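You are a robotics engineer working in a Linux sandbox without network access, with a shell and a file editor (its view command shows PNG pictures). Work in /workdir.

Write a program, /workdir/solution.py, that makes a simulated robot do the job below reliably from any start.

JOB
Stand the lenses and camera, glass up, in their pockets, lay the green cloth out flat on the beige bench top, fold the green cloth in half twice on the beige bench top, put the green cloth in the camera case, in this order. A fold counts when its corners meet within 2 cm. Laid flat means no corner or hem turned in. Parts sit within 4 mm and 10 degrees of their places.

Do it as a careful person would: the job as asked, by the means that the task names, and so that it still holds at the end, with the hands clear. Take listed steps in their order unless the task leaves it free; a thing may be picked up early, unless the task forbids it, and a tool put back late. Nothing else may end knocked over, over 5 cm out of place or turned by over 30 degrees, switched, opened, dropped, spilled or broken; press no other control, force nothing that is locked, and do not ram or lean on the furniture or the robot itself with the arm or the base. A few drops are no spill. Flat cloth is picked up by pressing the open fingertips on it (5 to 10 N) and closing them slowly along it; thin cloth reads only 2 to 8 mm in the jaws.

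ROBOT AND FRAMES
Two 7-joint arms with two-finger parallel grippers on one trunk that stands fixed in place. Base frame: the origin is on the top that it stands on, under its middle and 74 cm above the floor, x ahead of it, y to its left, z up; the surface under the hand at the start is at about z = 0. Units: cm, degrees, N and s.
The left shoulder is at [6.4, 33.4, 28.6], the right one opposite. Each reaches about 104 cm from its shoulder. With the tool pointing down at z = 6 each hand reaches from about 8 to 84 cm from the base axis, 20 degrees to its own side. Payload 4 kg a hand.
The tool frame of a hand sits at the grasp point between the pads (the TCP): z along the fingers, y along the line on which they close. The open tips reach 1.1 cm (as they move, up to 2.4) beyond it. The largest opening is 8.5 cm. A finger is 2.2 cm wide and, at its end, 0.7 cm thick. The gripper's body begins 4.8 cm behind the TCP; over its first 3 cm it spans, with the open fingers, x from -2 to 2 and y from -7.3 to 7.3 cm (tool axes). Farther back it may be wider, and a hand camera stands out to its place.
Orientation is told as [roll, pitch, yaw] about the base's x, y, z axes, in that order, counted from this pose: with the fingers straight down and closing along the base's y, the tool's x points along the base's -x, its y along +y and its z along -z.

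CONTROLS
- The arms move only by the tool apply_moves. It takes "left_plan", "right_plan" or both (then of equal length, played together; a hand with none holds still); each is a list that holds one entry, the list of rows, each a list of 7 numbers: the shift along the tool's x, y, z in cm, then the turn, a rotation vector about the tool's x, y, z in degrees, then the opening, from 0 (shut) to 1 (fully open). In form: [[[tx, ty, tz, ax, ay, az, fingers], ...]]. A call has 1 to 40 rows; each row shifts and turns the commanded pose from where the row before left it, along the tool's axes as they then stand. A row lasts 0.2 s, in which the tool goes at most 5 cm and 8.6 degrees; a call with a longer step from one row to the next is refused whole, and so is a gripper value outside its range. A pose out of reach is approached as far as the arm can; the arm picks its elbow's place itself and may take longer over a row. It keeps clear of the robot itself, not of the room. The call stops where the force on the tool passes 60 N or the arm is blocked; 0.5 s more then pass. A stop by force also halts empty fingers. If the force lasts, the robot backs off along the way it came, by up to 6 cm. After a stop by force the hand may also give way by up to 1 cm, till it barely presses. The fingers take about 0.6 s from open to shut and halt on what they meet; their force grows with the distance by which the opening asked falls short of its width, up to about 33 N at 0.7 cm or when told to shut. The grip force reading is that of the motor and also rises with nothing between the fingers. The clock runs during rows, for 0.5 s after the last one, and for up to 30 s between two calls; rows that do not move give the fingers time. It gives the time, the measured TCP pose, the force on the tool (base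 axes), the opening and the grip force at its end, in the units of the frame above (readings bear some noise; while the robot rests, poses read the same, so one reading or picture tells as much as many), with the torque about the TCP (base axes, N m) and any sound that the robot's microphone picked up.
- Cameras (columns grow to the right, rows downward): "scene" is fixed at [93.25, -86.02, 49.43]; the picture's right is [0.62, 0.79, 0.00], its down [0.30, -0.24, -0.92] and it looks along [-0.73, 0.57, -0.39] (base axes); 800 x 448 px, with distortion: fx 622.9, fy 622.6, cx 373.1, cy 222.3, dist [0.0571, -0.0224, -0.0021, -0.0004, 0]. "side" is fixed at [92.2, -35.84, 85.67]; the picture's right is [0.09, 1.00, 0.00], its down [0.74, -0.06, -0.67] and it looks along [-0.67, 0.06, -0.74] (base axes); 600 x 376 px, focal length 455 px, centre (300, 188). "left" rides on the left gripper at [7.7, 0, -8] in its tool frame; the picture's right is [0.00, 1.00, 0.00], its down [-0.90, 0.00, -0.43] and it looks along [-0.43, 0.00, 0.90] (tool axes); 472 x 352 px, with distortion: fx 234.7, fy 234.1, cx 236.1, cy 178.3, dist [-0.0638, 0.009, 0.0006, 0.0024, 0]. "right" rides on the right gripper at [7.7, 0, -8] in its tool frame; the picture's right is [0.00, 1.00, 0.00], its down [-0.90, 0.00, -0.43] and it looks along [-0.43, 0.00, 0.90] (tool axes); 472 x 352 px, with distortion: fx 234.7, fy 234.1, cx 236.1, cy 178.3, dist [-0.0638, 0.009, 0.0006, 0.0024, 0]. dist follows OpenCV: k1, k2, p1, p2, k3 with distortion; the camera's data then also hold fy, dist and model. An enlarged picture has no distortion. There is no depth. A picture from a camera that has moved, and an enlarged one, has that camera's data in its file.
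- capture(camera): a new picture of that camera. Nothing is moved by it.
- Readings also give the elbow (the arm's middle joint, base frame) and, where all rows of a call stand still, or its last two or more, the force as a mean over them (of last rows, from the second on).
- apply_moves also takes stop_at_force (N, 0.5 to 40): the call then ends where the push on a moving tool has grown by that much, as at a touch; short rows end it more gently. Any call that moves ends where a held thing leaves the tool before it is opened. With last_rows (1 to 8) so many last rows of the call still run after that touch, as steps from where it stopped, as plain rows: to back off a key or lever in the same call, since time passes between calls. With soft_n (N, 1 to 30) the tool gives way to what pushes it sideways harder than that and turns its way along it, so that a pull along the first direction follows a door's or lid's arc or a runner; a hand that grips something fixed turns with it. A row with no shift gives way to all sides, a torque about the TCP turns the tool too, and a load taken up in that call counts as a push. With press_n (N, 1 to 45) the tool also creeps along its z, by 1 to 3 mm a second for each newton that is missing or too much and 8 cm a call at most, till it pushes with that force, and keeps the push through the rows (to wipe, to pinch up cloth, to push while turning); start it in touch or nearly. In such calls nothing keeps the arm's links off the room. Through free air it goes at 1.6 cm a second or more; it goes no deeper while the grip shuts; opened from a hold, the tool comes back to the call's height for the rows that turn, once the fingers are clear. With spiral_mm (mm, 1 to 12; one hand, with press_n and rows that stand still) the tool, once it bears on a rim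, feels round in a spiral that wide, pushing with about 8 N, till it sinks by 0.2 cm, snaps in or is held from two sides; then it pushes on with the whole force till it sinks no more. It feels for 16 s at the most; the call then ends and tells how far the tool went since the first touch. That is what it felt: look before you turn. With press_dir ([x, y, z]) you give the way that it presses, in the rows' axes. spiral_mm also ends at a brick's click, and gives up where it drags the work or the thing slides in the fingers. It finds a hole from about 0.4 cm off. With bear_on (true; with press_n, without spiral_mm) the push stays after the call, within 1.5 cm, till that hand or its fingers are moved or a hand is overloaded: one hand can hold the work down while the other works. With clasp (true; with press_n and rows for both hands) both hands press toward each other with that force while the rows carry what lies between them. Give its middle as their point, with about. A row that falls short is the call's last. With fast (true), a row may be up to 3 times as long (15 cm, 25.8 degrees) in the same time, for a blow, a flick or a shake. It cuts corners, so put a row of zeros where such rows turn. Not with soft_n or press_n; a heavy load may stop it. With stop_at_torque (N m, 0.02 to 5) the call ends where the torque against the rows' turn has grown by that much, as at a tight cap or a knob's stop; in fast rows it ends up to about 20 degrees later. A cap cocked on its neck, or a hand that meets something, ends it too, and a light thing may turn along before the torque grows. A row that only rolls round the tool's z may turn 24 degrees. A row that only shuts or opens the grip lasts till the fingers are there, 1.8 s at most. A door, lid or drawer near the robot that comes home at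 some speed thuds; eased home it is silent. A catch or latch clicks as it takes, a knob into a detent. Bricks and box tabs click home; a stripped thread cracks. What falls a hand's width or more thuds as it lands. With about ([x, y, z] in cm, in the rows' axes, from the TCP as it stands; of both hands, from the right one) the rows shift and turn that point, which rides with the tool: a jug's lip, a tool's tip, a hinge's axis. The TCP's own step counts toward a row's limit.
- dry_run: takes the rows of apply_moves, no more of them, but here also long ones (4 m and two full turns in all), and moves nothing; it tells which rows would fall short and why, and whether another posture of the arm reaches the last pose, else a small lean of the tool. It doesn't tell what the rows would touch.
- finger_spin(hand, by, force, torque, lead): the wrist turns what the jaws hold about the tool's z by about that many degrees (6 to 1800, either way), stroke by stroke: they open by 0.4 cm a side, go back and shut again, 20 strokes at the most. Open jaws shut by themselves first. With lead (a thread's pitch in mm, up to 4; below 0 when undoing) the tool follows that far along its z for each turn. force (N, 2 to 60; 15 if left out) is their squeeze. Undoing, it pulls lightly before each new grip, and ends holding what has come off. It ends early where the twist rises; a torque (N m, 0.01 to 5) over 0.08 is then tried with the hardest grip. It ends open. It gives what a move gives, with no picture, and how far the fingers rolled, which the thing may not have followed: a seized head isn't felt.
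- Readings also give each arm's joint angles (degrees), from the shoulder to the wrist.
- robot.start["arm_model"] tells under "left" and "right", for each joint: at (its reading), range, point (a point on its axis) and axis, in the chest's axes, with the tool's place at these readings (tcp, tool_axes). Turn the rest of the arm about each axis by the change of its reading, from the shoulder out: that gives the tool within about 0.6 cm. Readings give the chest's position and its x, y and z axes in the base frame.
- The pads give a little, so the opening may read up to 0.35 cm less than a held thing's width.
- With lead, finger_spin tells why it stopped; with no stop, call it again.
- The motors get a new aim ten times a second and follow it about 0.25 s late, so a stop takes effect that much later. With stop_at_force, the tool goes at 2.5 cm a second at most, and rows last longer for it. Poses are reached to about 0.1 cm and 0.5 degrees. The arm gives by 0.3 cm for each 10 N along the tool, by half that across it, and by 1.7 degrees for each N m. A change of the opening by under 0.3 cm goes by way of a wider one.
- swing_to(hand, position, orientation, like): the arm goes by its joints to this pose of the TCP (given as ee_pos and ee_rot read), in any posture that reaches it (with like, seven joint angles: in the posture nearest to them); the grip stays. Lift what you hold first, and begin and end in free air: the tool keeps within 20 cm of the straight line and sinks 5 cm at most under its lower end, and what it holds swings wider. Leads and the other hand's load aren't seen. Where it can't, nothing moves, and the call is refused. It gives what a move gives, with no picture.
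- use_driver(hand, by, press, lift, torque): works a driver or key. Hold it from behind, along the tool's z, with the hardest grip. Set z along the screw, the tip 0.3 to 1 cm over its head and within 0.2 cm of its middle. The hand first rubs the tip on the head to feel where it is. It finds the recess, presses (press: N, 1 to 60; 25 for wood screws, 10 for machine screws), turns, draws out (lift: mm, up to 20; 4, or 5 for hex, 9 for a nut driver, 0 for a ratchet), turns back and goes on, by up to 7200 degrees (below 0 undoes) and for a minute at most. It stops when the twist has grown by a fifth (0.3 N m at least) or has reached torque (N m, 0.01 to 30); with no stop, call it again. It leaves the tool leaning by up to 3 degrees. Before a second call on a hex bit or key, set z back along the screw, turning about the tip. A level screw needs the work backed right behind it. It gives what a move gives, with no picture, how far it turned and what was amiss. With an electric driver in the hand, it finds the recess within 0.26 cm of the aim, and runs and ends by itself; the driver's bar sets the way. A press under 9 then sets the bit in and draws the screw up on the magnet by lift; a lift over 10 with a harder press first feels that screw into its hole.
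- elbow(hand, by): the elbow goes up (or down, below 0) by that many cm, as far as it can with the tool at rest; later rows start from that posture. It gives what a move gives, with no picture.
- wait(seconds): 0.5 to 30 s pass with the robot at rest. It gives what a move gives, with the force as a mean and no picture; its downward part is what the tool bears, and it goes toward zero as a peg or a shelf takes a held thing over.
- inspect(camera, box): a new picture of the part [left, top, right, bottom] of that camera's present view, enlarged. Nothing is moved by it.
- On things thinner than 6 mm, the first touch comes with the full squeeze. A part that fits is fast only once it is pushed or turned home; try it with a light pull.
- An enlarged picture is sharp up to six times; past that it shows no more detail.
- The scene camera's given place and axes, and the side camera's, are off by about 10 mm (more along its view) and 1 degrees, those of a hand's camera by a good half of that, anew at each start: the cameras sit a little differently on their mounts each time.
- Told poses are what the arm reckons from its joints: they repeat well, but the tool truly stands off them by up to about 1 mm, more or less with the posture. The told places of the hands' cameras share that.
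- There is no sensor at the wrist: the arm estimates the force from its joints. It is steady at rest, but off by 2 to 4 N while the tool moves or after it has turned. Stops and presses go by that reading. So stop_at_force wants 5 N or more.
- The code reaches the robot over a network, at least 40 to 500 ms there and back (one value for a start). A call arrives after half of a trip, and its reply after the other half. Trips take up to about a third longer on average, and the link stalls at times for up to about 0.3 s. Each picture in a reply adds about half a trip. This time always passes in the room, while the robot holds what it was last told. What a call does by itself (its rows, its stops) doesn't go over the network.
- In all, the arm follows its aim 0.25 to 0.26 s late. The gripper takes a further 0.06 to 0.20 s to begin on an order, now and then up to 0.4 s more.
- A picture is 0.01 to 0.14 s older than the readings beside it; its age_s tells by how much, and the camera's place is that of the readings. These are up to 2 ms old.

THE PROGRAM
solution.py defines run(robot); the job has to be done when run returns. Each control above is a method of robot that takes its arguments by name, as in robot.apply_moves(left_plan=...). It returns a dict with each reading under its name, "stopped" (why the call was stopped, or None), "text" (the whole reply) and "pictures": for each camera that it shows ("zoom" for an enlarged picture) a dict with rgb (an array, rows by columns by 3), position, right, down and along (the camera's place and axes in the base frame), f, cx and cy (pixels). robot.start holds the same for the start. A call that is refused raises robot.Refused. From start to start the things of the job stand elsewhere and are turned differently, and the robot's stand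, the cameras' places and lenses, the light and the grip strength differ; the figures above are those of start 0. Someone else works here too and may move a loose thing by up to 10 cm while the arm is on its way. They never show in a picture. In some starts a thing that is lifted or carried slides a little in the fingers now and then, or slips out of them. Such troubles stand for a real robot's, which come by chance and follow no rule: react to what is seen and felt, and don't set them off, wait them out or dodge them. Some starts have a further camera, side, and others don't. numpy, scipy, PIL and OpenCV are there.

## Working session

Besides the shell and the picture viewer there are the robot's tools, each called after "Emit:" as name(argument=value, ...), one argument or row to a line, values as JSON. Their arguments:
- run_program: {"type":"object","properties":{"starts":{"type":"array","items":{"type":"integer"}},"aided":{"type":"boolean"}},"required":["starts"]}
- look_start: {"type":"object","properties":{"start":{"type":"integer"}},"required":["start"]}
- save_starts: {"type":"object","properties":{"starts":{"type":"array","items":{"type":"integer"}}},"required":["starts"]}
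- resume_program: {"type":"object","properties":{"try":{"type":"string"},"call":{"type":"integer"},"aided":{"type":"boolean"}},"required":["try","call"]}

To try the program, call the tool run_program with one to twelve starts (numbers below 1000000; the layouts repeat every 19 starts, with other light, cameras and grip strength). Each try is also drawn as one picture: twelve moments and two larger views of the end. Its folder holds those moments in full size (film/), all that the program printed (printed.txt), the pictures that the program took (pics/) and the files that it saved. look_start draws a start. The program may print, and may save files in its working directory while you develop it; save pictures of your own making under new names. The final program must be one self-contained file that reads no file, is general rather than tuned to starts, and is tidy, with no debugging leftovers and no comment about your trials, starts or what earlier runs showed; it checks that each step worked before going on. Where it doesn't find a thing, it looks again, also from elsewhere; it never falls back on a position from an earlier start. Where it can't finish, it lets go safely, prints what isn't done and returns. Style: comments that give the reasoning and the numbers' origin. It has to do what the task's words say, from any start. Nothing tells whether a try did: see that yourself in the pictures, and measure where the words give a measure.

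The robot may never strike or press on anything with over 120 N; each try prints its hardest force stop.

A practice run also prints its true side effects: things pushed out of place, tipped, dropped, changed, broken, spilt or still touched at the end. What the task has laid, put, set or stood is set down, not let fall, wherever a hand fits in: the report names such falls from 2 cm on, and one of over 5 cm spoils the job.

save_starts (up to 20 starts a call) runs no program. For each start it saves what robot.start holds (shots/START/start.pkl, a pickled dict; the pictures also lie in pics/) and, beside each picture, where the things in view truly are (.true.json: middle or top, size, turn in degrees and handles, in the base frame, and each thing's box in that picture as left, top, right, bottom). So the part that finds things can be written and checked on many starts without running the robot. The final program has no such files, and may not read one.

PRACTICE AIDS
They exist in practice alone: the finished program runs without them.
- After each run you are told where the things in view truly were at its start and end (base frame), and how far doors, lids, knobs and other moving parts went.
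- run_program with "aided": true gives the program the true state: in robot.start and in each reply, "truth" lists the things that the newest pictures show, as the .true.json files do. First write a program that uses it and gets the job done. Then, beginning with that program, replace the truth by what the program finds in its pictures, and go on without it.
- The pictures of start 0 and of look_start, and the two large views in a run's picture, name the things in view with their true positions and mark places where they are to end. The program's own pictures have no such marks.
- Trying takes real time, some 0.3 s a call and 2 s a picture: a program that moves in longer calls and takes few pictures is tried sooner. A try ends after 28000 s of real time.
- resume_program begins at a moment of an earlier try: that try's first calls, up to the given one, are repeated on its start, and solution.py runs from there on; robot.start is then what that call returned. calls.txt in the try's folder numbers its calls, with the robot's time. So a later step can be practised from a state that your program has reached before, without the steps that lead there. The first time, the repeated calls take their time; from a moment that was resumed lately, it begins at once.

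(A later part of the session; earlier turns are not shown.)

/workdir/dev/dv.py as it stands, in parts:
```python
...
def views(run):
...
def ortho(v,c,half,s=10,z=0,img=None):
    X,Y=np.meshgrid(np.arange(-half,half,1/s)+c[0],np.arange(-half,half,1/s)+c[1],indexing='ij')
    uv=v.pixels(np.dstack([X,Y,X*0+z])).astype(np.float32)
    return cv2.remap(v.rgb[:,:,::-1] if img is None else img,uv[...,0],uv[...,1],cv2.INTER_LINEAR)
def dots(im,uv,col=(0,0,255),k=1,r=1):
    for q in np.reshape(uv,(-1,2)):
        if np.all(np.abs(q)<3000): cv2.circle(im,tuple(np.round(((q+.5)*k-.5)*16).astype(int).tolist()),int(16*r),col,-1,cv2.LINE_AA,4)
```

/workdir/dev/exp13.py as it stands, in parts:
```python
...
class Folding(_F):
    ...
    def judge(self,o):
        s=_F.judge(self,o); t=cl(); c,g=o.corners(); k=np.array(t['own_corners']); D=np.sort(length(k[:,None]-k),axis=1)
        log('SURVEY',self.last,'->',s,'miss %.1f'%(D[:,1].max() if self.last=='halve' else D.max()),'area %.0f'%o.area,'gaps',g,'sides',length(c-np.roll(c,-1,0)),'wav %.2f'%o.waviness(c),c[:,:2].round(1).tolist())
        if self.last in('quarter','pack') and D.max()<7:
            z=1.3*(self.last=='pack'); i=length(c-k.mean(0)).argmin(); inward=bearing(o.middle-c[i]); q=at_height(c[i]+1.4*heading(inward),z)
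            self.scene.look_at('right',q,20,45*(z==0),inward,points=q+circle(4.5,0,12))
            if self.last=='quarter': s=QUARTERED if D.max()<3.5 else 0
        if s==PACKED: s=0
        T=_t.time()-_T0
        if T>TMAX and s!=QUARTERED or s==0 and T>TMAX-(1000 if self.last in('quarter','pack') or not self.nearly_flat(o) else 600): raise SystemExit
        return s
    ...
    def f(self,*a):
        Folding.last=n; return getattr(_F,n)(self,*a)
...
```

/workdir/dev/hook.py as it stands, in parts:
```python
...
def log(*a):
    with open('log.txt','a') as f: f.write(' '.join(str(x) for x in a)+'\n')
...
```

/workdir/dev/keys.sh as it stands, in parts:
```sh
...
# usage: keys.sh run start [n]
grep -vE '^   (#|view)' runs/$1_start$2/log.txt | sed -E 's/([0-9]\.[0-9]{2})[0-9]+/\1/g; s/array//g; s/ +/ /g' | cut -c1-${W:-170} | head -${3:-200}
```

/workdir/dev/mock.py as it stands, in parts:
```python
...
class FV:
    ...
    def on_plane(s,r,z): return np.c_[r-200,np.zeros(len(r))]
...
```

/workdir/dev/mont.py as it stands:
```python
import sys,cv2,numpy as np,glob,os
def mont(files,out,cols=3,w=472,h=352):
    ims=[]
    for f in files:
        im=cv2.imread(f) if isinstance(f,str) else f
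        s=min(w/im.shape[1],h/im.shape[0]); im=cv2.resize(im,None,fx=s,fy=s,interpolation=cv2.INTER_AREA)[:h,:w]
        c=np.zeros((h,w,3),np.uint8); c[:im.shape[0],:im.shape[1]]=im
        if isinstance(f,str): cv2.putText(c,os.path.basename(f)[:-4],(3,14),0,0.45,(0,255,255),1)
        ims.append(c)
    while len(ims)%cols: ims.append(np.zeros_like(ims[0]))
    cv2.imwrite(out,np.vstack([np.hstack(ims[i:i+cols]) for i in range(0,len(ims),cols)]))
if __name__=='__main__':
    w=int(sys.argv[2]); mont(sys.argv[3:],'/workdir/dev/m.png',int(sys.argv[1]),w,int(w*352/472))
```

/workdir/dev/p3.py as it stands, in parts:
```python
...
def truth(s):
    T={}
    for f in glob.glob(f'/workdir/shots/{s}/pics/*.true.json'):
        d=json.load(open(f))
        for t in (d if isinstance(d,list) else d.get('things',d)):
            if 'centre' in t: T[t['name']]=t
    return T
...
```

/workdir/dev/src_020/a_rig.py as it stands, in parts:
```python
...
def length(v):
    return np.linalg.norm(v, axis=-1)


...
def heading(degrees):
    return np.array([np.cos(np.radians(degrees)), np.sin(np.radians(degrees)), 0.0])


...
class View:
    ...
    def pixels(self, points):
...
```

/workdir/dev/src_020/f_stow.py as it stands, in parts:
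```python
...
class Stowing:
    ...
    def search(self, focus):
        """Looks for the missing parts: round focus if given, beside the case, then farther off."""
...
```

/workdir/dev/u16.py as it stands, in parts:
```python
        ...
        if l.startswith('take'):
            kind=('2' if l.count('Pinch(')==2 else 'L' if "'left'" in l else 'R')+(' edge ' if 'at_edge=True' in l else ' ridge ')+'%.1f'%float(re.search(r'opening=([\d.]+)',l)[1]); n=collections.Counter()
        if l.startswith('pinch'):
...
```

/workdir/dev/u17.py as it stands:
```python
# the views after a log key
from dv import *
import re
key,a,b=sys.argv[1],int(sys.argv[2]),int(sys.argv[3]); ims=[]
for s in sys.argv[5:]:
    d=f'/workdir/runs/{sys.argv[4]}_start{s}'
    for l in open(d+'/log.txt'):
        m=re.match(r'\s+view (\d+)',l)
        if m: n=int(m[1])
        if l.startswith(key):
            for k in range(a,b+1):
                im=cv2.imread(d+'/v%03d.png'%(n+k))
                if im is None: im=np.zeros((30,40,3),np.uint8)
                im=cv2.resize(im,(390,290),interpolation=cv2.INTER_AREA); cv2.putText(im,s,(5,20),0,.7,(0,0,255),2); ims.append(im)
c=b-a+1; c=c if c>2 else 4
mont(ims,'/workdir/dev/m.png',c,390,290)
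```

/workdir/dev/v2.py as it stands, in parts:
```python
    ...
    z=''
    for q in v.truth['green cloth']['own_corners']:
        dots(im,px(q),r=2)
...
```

View /workdir/dev/m.png

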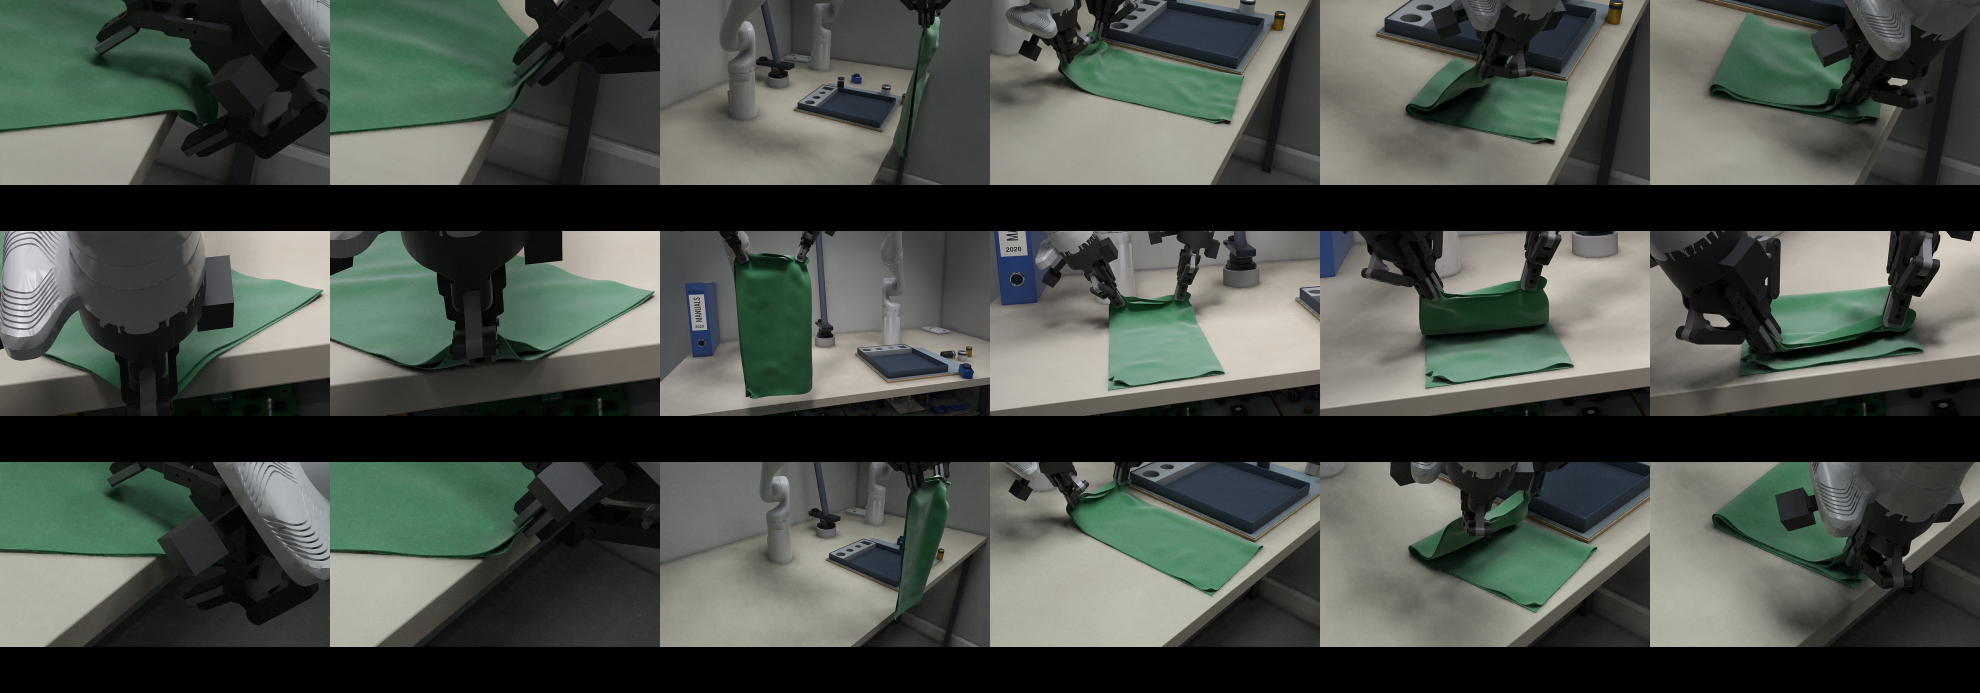

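```bash
cd /workdir/dev; for s in 107 110; do grep -A26 -m1 "^take {'left': Pinch" ../runs/021_start$s/log.txt | sed -E 's/np.float64//g; s/array//g; s/ el\[[^]]*\]//' | cut -c1-250; echo; done; grep -B8 -A3 "^Looking again: stopped in row 22" ../runs/021_start111/log.txt | cut -c1-260; python3 u17.py "take {'left': Pinch(spot=array([4" 1 1 021 104 107 110 111 100 >/dev/null
```

```text
take {'left': Pinch(spot=([ 48.08, -30.48,   0.  ]), way=(214.83139585879314), opening=4.2, at_edge=True, drop=0.13, route=(), upright=False)} 8.819351924548508 [(([-10.85,  -5.42,   0.  ]), 125.01780671567637)]
   #46 112s/263 apply l [ 50.01 -29.44   7.45] F[-1. -5. -1.] w4.20 g0 
   view 19 left #47
shift_in [-0.1  0.1 -0. ] 1.52 197.16
   #48 114s/273 apply l [ 49.92 -29.3    3.1 ] F[-0. -5. -0.] w4.20 g0 
   #49 116s/281 apply l [ 49.95 -29.35   2.37] F[-2. -3.  8.] w4.20 g1 
   #50 118s/296 apply l [ 48.48 -30.57   2.52] F[ 1. -4.  6.] w0.00 g35 
   #51 119s/302 apply l [ 48.14 -30.51   3.08] F[-2. -5. -1.] w0.00 g29 
pinch left 0.0 29.3 [ 48.37 -30.96   0.73]
   #52 121s/311 apply l [ 49.61 -29.49   2.94] F[-0. -6. -1.] w4.93 g0 
   #53 123s/320 apply l [ 49.72 -29.56   2.38] F[-1. -2.  6.] w4.97 g1 
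   #54 126s/334 apply l [ 47.82 -30.95   2.56] F[ 0. -4.  6.] w0.00 g26 
   #55 127s/340 apply l [ 47.62 -30.88   3.12] F[-1. -6. -1.] w0.00 g26 
pinch left 0.0 25.9 [ 47.74 -31.4    0.78]
   #56 129s/347 apply l [ 49.37 -29.67   3.11] F[-0. -5. -1.] w5.60 g0 
   #57 131s/354 apply l [ 49.5  -29.73   2.15] F[-2. -3.  6.] w5.63 g2 
   #58 134s/369 apply l [ 47.27 -31.36   2.58] F[ 0. -3.  7.] w0.00 g29 
   #59 135s/375 apply l [ 47.05 -31.24   3.18] F[-2. -6. -0.] w0.00 g30 
pinch left 0.0 29.7 [ 47.28 -31.69   0.83]
   #60 137s/382 apply l [ 48.96 -29.97   2.97] F[-1. -6.  1.] w6.26 g0 
   #61 138s/389 apply l [ 49.15 -29.89   2.13] F[-1. -4.  7.] w6.37 g2 
   #62 142s/402 apply l [ 46.84 -31.6    2.53] F[ 3. -2. 10.] w0.17 g35 
   #63 143s/407 apply l [ 46.3 -31.6   3. ] F[-0. -5. -1.] w0.10 g34 
pinch left 0.1 34.4 [ 46.42 -32.12   0.66]
   #64 144s/415 apply l [ 46.24 -31.6    9.01] F[ 1. -6. -1.] w4.03 g0 
Looking again: the fingers get no firm hold of the cloth.
   #65 147s/426 apply l [ 46.24 -21.7   14.95] F[-0. -5. -1.] w4.03 g0 

take {'left': Pinch(spot=([ 45.03, -38.81,   0.  ]), way=(208.97460883042157), opening=4.2, at_edge=True, drop=0.13, route=(), upright=False)} 21.831103044586026 [(([-18.32,  -8.2 ,   0.  ]), 119.2873384827903)]
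   #47 112s/259 apply l [ 46.85 -37.69   7.43] F[-0. -4.  2.] w4.15 g0 
   view 20 left #48
shift_in [-0.1  0.  -0. ] 0.66999996 180.92000000000002
   #49 113s/267 apply l [ 46.8  -37.69   3.27] F[-1. -6.  1.] w4.15 g0 
   #50 115s/274 apply l [ 46.9  -37.71   2.45] F[-2. -3.  8.] w4.28 g2 
   #51 118s/288 apply l [ 45.22 -38.79   2.68] F[ 0. -4.  9.] w0.00 g18 
   #52 118s/294 apply l [ 44.89 -38.69   3.11] F[-2. -3.  1.] w0.00 g16 
pinch left 0.0 16.1 [ 45.25 -39.44   0.85]
   #53 121s/306 apply l [ 46.52 -37.82   3.14] F[-2. -6.  1.] w4.90 g0 
   #54 123s/315 apply l [ 46.65 -37.88   2.49] F[-3. -1.  8.] w4.96 g1 
   #55 126s/331 apply l [ 44.72 -39.04   2.67] F[ 2. -4.  9.] w0.17 g0 
regrip 0.17 0.1
   #56 127s/339 apply l [ 44.52 -39.05   2.67] F[ 1. -5.  8.] w0.00 g16 
   #57 128s/345 apply l [ 44.37 -38.85   3.12] F[ 0. -5.  1.] w0.00 g16 
pinch left 0.0 16.5 [ 44.59 -39.67   0.87]
   #58 130s/357 apply l [ 46.18 -38.09   3.12] F[-0. -7.  2.] w5.58 g0 
   #59 132s/366 apply l [ 46.23 -38.11   2.23] F[-2. -3.  8.] w5.68 g2 
   #60 135s/380 apply l [ 43.89 -39.41   2.71] F[ 0. -3.  8.] w0.00 g16 
   #61 136s/384 apply l [ 43.54 -39.29   3.14] F[-2. -5.  2.] w0.00 g16 
pinch left 0.0 16.3 [ 43.89 -40.04   0.88]
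   #62 138s/392 apply l [ 45.93 -38.15   3.2 ] F[-2. -6.  1.] w6.32 g0 
   #63 140s/402 apply l [ 46.04 -38.26   2.3 ] F[-3. -4.  6.] w6.39 g1 
   #64 143s/415 apply l [ 43.37 -39.61   2.7 ] F[-1. -4.  7.] w0.00 g16 
   #65 144s/420 apply l [ 43.04 -39.54   3.14] F[-3. -5.  1.] w0.00 g16 
pinch left 0.0 16.3 [ 43.27 -40.36   0.89]
   #66 146s/427 apply l [ 43.05 -39.52   9.25] F[-2. -7.  0.] w4.01 g0 

   view 21 right #59
shift_in [ 0.  -0.1 -0. ] 0.38 199.74
   #60 157s/557 apply r [ 47.87 -49.52   2.96] F[ 0. -2.  3.] w4.03 g0 el[ 34. -39.  60.] 
   #61 159s/567 apply r [ 47.89 -49.52   2.29] F[-1. -0. 11.] w4.07 g1 el[ 34. -39.  59.] 
   #62 161s/581 apply r [ 46.09 -49.62   2.5 ] F[ 4. -0. 10.] w0.18 g33 el[ 33. -39.  60.] 
   #63 163s/588 apply r [ 45.82 -49.55   3.25] F[ 1. -2.  2.] w0.18 g34 el[ 33. -39.  60.] 
pinch right 0.18 33.6 [ 45.73 -49.54   0.85]
   #64 168s/626 apply l [ 57.77 -25.17  37.31] F[2. 0. 0.] w0.00 g23 el[29. 12. 57.] r [ 60.58 -58.32  37.99] F[ 2. -2.  2.] w0.18 g34 el[ 31. -42.  61.] stopped in row 22 (left hand): the held thing left the tool; the commanded pose is now the measured one
Looking again: stopped in row 22 (left hand): the held thing left the tool; the commanded pose is now the measured one.
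   #65 170s/636 apply l [ 57.47 -15.24  43.16] F[ 2. -0.  0.] w4.00 g0 el[27. 20. 63.] 
   #66 175s/665 apply r [ 25.91 -58.42   5.29] F[ 0. -1.  1.] w0.18 g34 el[ 20. -48.  66.] 
   #67 177s/674 apply r [ 25.93 -58.38   5.32] F[ 1. -1.  1.] w3.96 g0 el[ 20. -48.  66.] Traceback (most recent call last):
  File "/workdir/dev/u17.py", line 16, in <module>
    mont(ims,'/workdir/dev/m.png',c,390,290)
    ~~~~^^^^^^^^^^^^^^^^^^^^^^^^^^^^^^^^^^^^
  File "/workdir/dev/mont.py", line 11, in mont
    cv2.imwrite(out,np.vstack([np.hstack(ims[i:i+cols]) for i in range(0,len(ims),cols)]))
                    ~~~~~~~~~^^^^^^^^^^^^^^^^^^^^^^^^^^^^^^^^^^^^^^^^^^^^^^^^^^^^^^^^^^^^
    return _nx.concatenate(arrs, 0, dtype=dtype, casting=casting)
           ~~~~~~~~~~~~~~~^^^^^^^^^^^^^^^^^^^^^^^^^^^^^^^^^^^^^^^
ValueError: need at least one array to concatenate
```

View /workdir/dev/m.png

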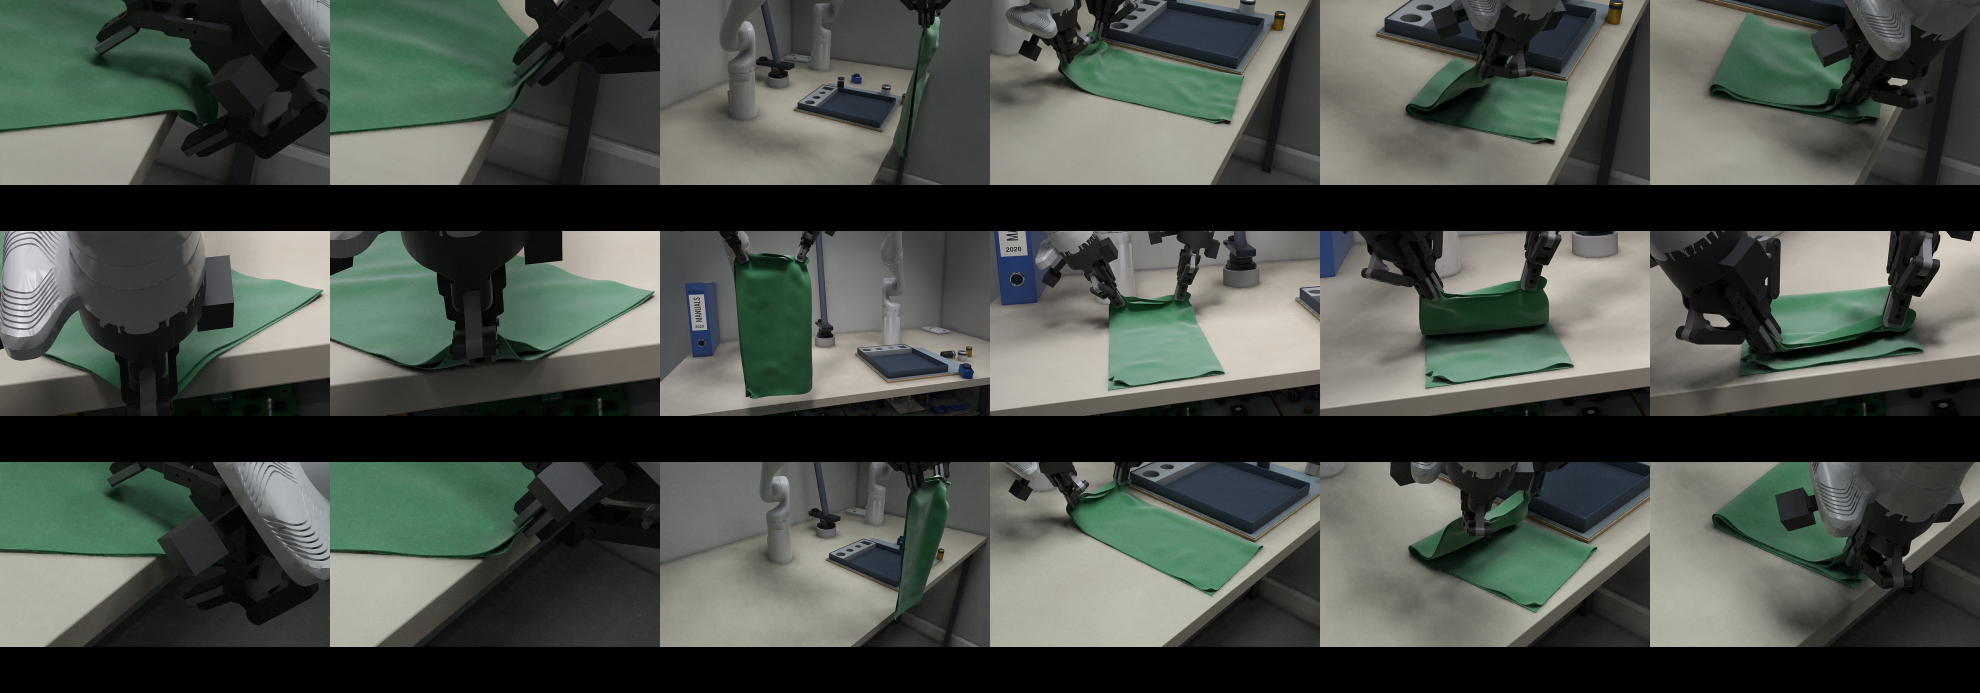

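```bash
cd /workdir/dev; for s in 100 101 103 108 102 106 109; do echo $s; grep -B1 -E '^SURVEY (shake|lay|halve)' ../runs/021_start$s/log.txt | grep -v '^--' | cut -c1-190; done; cat u19.py; python3 u19.py 021 sha,lay,hal 100 101 103 108
```

```text
100
CLOTH [[21.4, -26.0, 0.4], [56.0, -25.5, 0.4], [55.7, -61.0, 0.1], [20.7, -58.4, 1.0]] 1.8 0.97 
SURVEY shake_out -> 0 miss 49.0 area 1221 gaps [0.24 0.6  0.08 0.22] sides [33.42 35.61 35.46 34.59] wav 0.78 [[21.5, -25.9], [20.0, -59.3], [55.6, -60.9], [56.1, -25.5]]
CLOTH [[55.0, -22.4, 1.2], [19.8, -25.2, 0.1], [21.9, -59.4, 0.5], [57.0, -56.8, 0.1]] 1.3 0.98 
SURVEY lay_again -> 1 miss 49.6 area 1239 gaps [0.77 0.4  0.64 0.48] sides [34.85 35.89 35.8  35.47] wav 0.79 [[19.7, -24.6], [21.5, -59.4], [57.3, -57.3], [55.0, -21.5]]
CLOTH [[54.8, -36.7, 1.2], [54.7, -36.9, 0.1], [26.7, -58.7, 0.1], [27.8, -58.0, 0.1]] 1.3 0.51 
SURVEY halve -> 2 miss 1.3 area 639 gaps [0.4  0.22 0.62 0.41] sides [35.67 18.29 36.07 17.88] wav 0.50 [[44.0, -22.6], [15.9, -44.6], [27.1, -59.0], [55.3, -36.5]]
101
CLOTH [[20.4, -25.1, 1.4], [20.1, -58.5, 0.9], [54.7, -58.8, 0.2], [52.9, -23.6, 0.1]] 1.5 0.95 
SURVEY shake_out -> 0 miss 48.1 area 1224 gaps [0.27 1.8  0.18 0.2 ] sides [35.11 35.97 35.18 33.16] wav 1.16 [[19.6, -24.7], [18.7, -59.8], [54.6, -58.6], [52.7, -23.5]]
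CLOTH [[54.5, -21.6, 0.1], [56.4, -56.2, 0.9], [21.5, -58.9, 0.4], [20.0, -24.2, 1.4]] 1.4 0.99 
SURVEY lay_again -> 1 miss 49.8 area 1249 gaps [0.07 0.2  1.16 0.41] sides [34.87 35.53 35.89 35.81] wav 0.80 [[19.0, -24.0], [21.6, -58.8], [57.0, -57.1], [54.7, -21.2]]
CLOTH [[54.3, -36.1, 0.3], [27.4, -57.3, 1.1], [26.3, -58.4, 0.7], [54.5, -36.5, 0.1]] 1.2 0.51 
SURVEY halve -> 2 miss 1.6 area 635 gaps [0.32 0.26 0.19 0.29] sides [35.59 18.03 35.91 17.72] wav 0.72 [[43.6, -22.4], [15.3, -44.0], [26.3, -58.4], [54.6, -36.3]]
103
CLOTH [[19.9, -17.9, 2.3], [20.1, -50.7, 1.1], [54.9, -52.6, 0.1], [54.3, -17.4, 0.1]] 2.3 0.97 
SURVEY shake_out -> 0 miss 49.3 area 1227 gaps [0.58 1.34 0.19 0.23] sides [34.36 35.71 35.49 34.89] wav 1.05 [[19.4, -17.9], [19.2, -52.2], [54.9, -52.8], [54.3, -17.3]]
CLOTH [[54.7, -15.5, 0.2], [54.0, -49.8, 0.9], [19.3, -50.8, 0.4], [20.0, -16.2, 1.2]] 1.3 0.97 
SURVEY lay_again -> 1 miss 50.0 area 1236 gaps [0.3  0.1  1.09 0.07] sides [34.76 34.96 35.42 35.5 ] wav 0.68 [[19.2, -16.0], [19.5, -50.7], [54.4, -51.1], [54.7, -15.7]]
CLOTH [[54.8, -28.6, 0.3], [27.4, -49.2, 1.1], [26.1, -50.5, 0.4], [54.4, -28.7, 0.1]] 1.1 0.51 
SURVEY halve -> 2 miss 2.0 area 638 gaps [0.48 0.34 0.12 0.07] sides [35.54 18.05 35.8  17.98] wav 0.81 [[43.5, -14.7], [15.3, -36.3], [26.3, -50.6], [54.7, -28.8]]
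108
CLOTH [[20.3, -25.7, 1.2], [19.2, -59.4, 0.8], [53.9, -62.4, 0.1], [55.0, -26.9, 0.1]] 1.2 1.0 
SURVEY shake_out -> 0 miss 49.8 area 1266 gaps [0.42 1.75 0.11 0.23] sides [35.63 36.1  35.67 35.68] wav 1.18 [[19.3, -25.3], [17.7, -60.9], [53.8, -62.5], [54.9, -26.9]]
CLOTH [[54.7, -23.7, 0.1], [54.1, -57.9, 0.7], [19.8, -58.3, 1.1], [19.5, -23.9, 0.5]] 1.2 0.98 
SURVEY lay_again -> 0 miss 49.2 area 1254 gaps [0.27 0.41 1.33 0.45] sides [35.06 35.97 35.77 35.81] wav 1.05 [[19.2, -23.6], [18.8, -58.7], [54.8, -59.3], [55.0, -23.5]]
CLOTH [[19.9, -24.6, 1.5], [19.4, -58.3, 0.9], [53.4, -60.8, 0.1], [54.4, -25.5, 0.4]] 1.5 0.99 
SURVEY lay_again -> 0 miss 49.3 area 1256 gaps [0.29 1.4  0.42 0.13] sides [35.38 35.11 35.62 35.75] wav 1.03 [[18.7, -24.4], [18.5, -59.8], [53.6, -61.1], [54.5, -25.5]]
CLOTH [[20.7, -25.0, 0.5], [43.6, -49.8, 0.8], [31.5, -65.6, 1.2], [30.8, -54.6, 0.1]] 3.7 0.53 
SURVEY shake_out -> 0 miss 42.0 area 674 gaps [2.15 0.5  0.48 1.18] sides [ 8.7  38.58 28.09 36.63] wav 3.34 [[20.6, -22.6], [16.6, -30.4], [23.4, -68.4], [44.8, -50.2]]
102
CLOTH [[21.3, -17.5, 0.9], [19.1, -51.3, 0.8], [53.8, -55.0, 0.1], [56.5, -20.1, 0.1]] 1.3 0.99 
SURVEY shake_out -> 1 miss 49.6 area 1248 gaps [0.18 1.17 0.55 0.18] sides [35.14 35.97 35.5  35.39] wav 0.91 [[21.0, -17.6], [18.1, -52.6], [54.0, -55.5], [56.3, -20.1]]
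CLOTH [[55.0, -29.0, 0.7], [27.1, -49.8, 0.8], [26.9, -50.4, 0.8], [54.6, -29.4, 0.7]] 1.2 0.51 
SURVEY halve -> 2 miss 0.6 area 634 gaps [0.36 0.34 0.22 0.2 ] sides [35.58 17.84 35.98 17.83] wav 0.70 [[44.0, -15.1], [15.6, -36.6], [26.5, -50.8], [55.1, -29.0]]
106
CLOTH [[20.7, -25.2, 1.3], [21.3, -58.7, 0.9], [55.4, -59.3, 0.2], [55.2, -24.1, 0.1]] 1.3 1.0 
SURVEY shake_out -> 1 miss 48.7 area 1254 gaps [0.84 0.88 0.11 0.19] sides [35.66 35.28 35.3  35.56] wav 0.56 [[19.5, -24.3], [20.0, -59.9], [55.3, -59.4], [55.1, -24.1]]
CLOTH [[53.8, -36.3, 0.1], [26.3, -57.8, 0.1], [26.3, -58.2, 0.9], [54.3, -36.5, 0.5]] 0.9 0.51 
SURVEY halve -> 2 miss 0.9 area 634 gaps [0.32 0.52 0.07 0.08] sides [35.71 17.78 35.87 17.78] wav 0.56 [[43.6, -22.2], [15.4, -44.1], [26.1, -58.3], [54.4, -36.3]]
109
CLOTH [[19.1, -17.6, 0.1], [20.5, -52.0, 0.5], [56.0, -50.9, 0.1], [53.8, -15.4, 0.1]] 0.9 0.98 
SURVEY shake_out -> 1 miss 49.7 area 1236 gaps [0.78 0.4  0.09 0.28] sides [35.09 35.75 35.51 35.13] wav 0.75 [[18.8, -17.2], [20.3, -52.3], [56.0, -50.8], [53.8, -15.4]]
CLOTH [[54.6, -28.6, 0.6], [26.8, -50.2, 0.1], [26.7, -50.7, 0.1], [54.7, -28.9, 0.6]] 0.6 0.51 
SURVEY halve -> 2 miss 0.5 area 633 gaps [0.41 0.54 0.18 0.38] sides [35.5  17.76 36.01 17.94] wav 0.64 [[43.8, -14.7], [15.9, -36.6], [26.7, -50.7], [55.1, -28.6]]
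# crops of each SURVEY view of the given starts
from dv import *
import re
ims=[]; keys=sys.argv[2].split(',')
for s in sys.argv[3:]:
    d=f'/workdir/runs/{sys.argv[1]}_start{s}'; V=views(d.split('/')[-1])
    for l in open(d+'/log.txt'):
        m=re.match(r'\s+view (\d+)',l)
        if m: n=int(m[1])
        if l.startswith('CLOTH'): k=np.array(eval(l[6:l.index(']]')+2])); op=l.split(']]')[1].split()[1]
        if l.startswith('SURVEY') and l.split()[1][:3] in keys:
            v=V[n]; im=v.rgb[:,:,::-1].copy(); r=cloth_rim(v); lo,hi=r.min(0),r.max(0); h=(hi-lo).max()/2+8; c=(lo+hi)/2; S=310/(2*h)
            im=cv2.warpAffine(im,np.array([[S,0,155-S*c[0]],[0,S,155-S*c[1]]]),(310,310),flags=cv2.INTER_CUBIC)
            im=np.clip(im*(150/np.median(im[130:180,130:180,1])),0,255).astype(np.uint8)
            dots(im,(v.pixels(k)-c)*S+155,(0,0,255),r=2)
            w=l.split(); cv2.putText(im,f'{s} {w[1][:4]}>{w[3]} {op}',(70,160),0,.6,(0,0,0),2); ims.append(im)
mont(ims,'/workdir/dev/m.png',5,310,310)
```

View /workdir/dev/m.png

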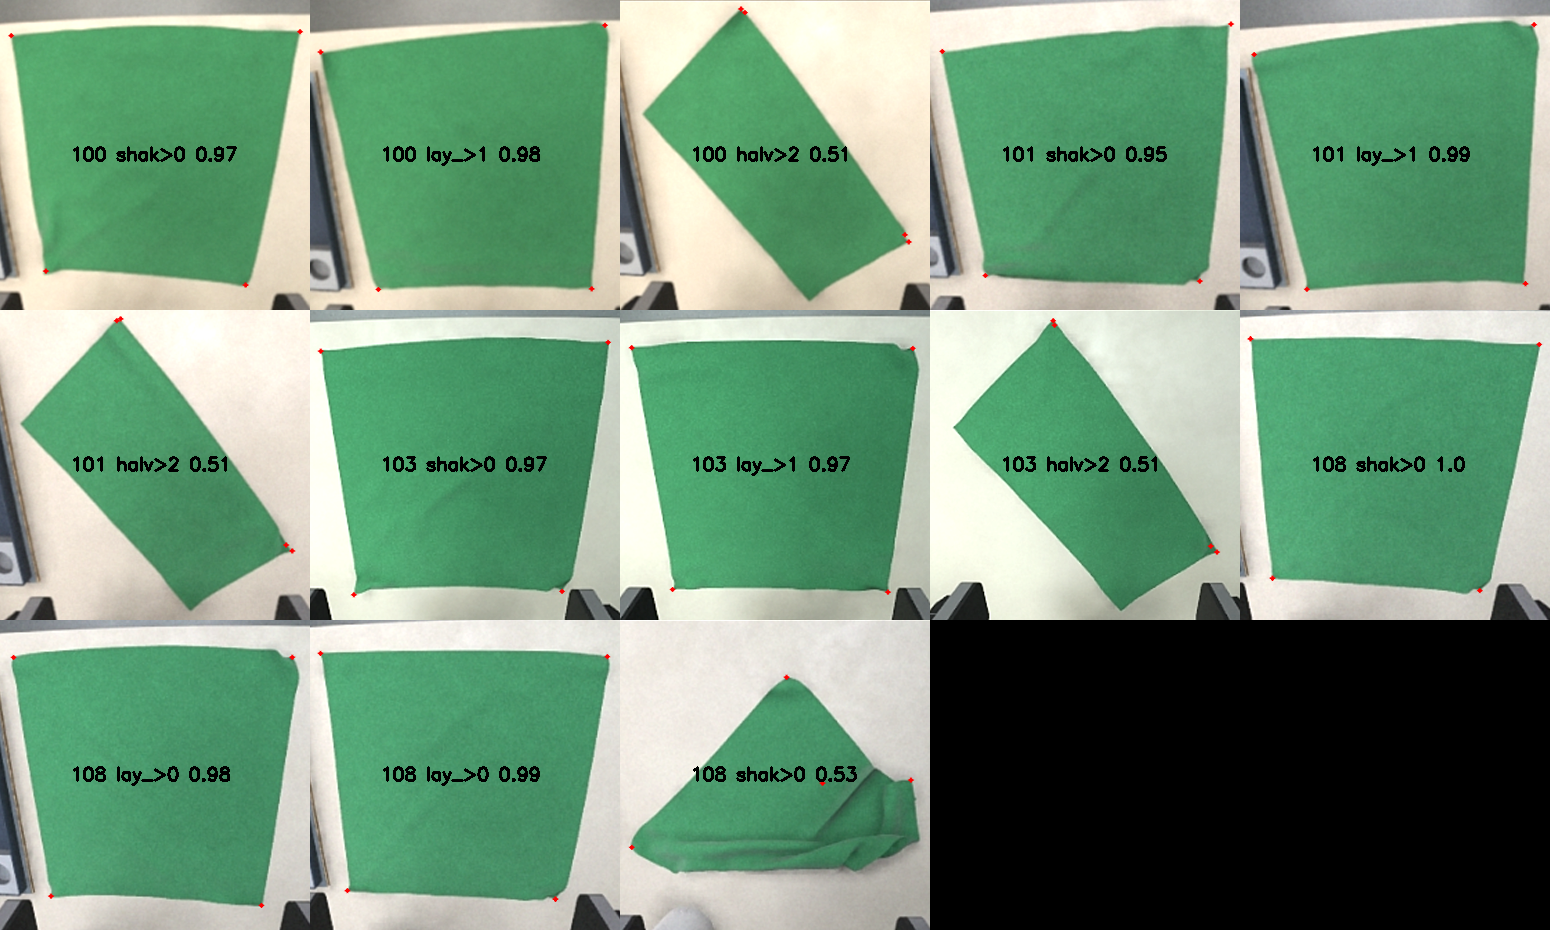

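```bash
cd /workdir/dev; cat > u22.py <<'E'
# ortho crops of the hover views at tail and apex pinches
from dv import *
import re
ims=[]
for s in sys.argv[3:]:
    d=f'/workdir/runs/{sys.argv[1]}_start{s}'; V=views(d.split('/')[-1]); L=open(d+'/log.txt').read().split('\n'); key=''
    for i,l in enumerate(L):
        if l.startswith(('tail','apex')): key=l[:4]
        if l.startswith('take') and key==sys.argv[2]:
            key=''; sp=np.array(eval(re.search(r'spot=array\((\[.*?\])',l)[1])); way=float(re.search(r'way=(?:np.float64\()?([-\d.]+)',l)[1]); op=float(re.search(r'opening=([\d.]+)',l)[1])
            n=next(int(m[1]) for m in (re.match(r'\s+view (\d+)',x) for x in L[i:]) if m); v=V[n]
            w=[]
            for x in L[i+1:]:
                if x.startswith('pinch'): w.append(x.split()[2])
                if x.startswith(('take','SURV')): break
            sv=next((x for x in L[i:] if x.startswith('SURVEY')),''); g=re.search(r'gaps \[(.*?)\]',sv)[1].split()[sys.argv[2]=='apex'] if sv else ''
            im=ortho(v,sp,7,22,0.15); im=np.clip(im*(170/np.median(im[...,1])),0,255).astype(np.uint8); f=lambda p:(np.asarray(p)[...,1::-1]-sp[1::-1]+7)*22
            k=np.array(v.truth['green cloth']['own_corners']); k=k[length(k-sp).argmin()]
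            dots(im,f(v.on_plane(v.pixels(k),0.15)),r=3); dots(im,f([sp,sp-op*heading(way)]),(255,0,0),r=3)
            cv2.putText(im,f'{s} z{k[2]} gap {g}',(5,20),0,.6,(0,0,200),2); cv2.putText(im,' '.join(w),(5,300),0,.6,(0,0,200),2); ims.append(im)
mont(ims,'/workdir/dev/m.png',5,308,308)
E
python3 u22.py 021 apex 100 101 102 103 104 105 106 108 109 111; cp m.png m2.png; python3 u22.py 021 tail 100 101 102 103 104 105 106 107 108 109 110 111; python3 -c "
import cv2,numpy as np
a,b=cv2.imread('m2.png'),cv2.imread('m.png'); cv2.imwrite('m.png',np.vstack([a,b[:924]]))"
```

```text
(no output)
```

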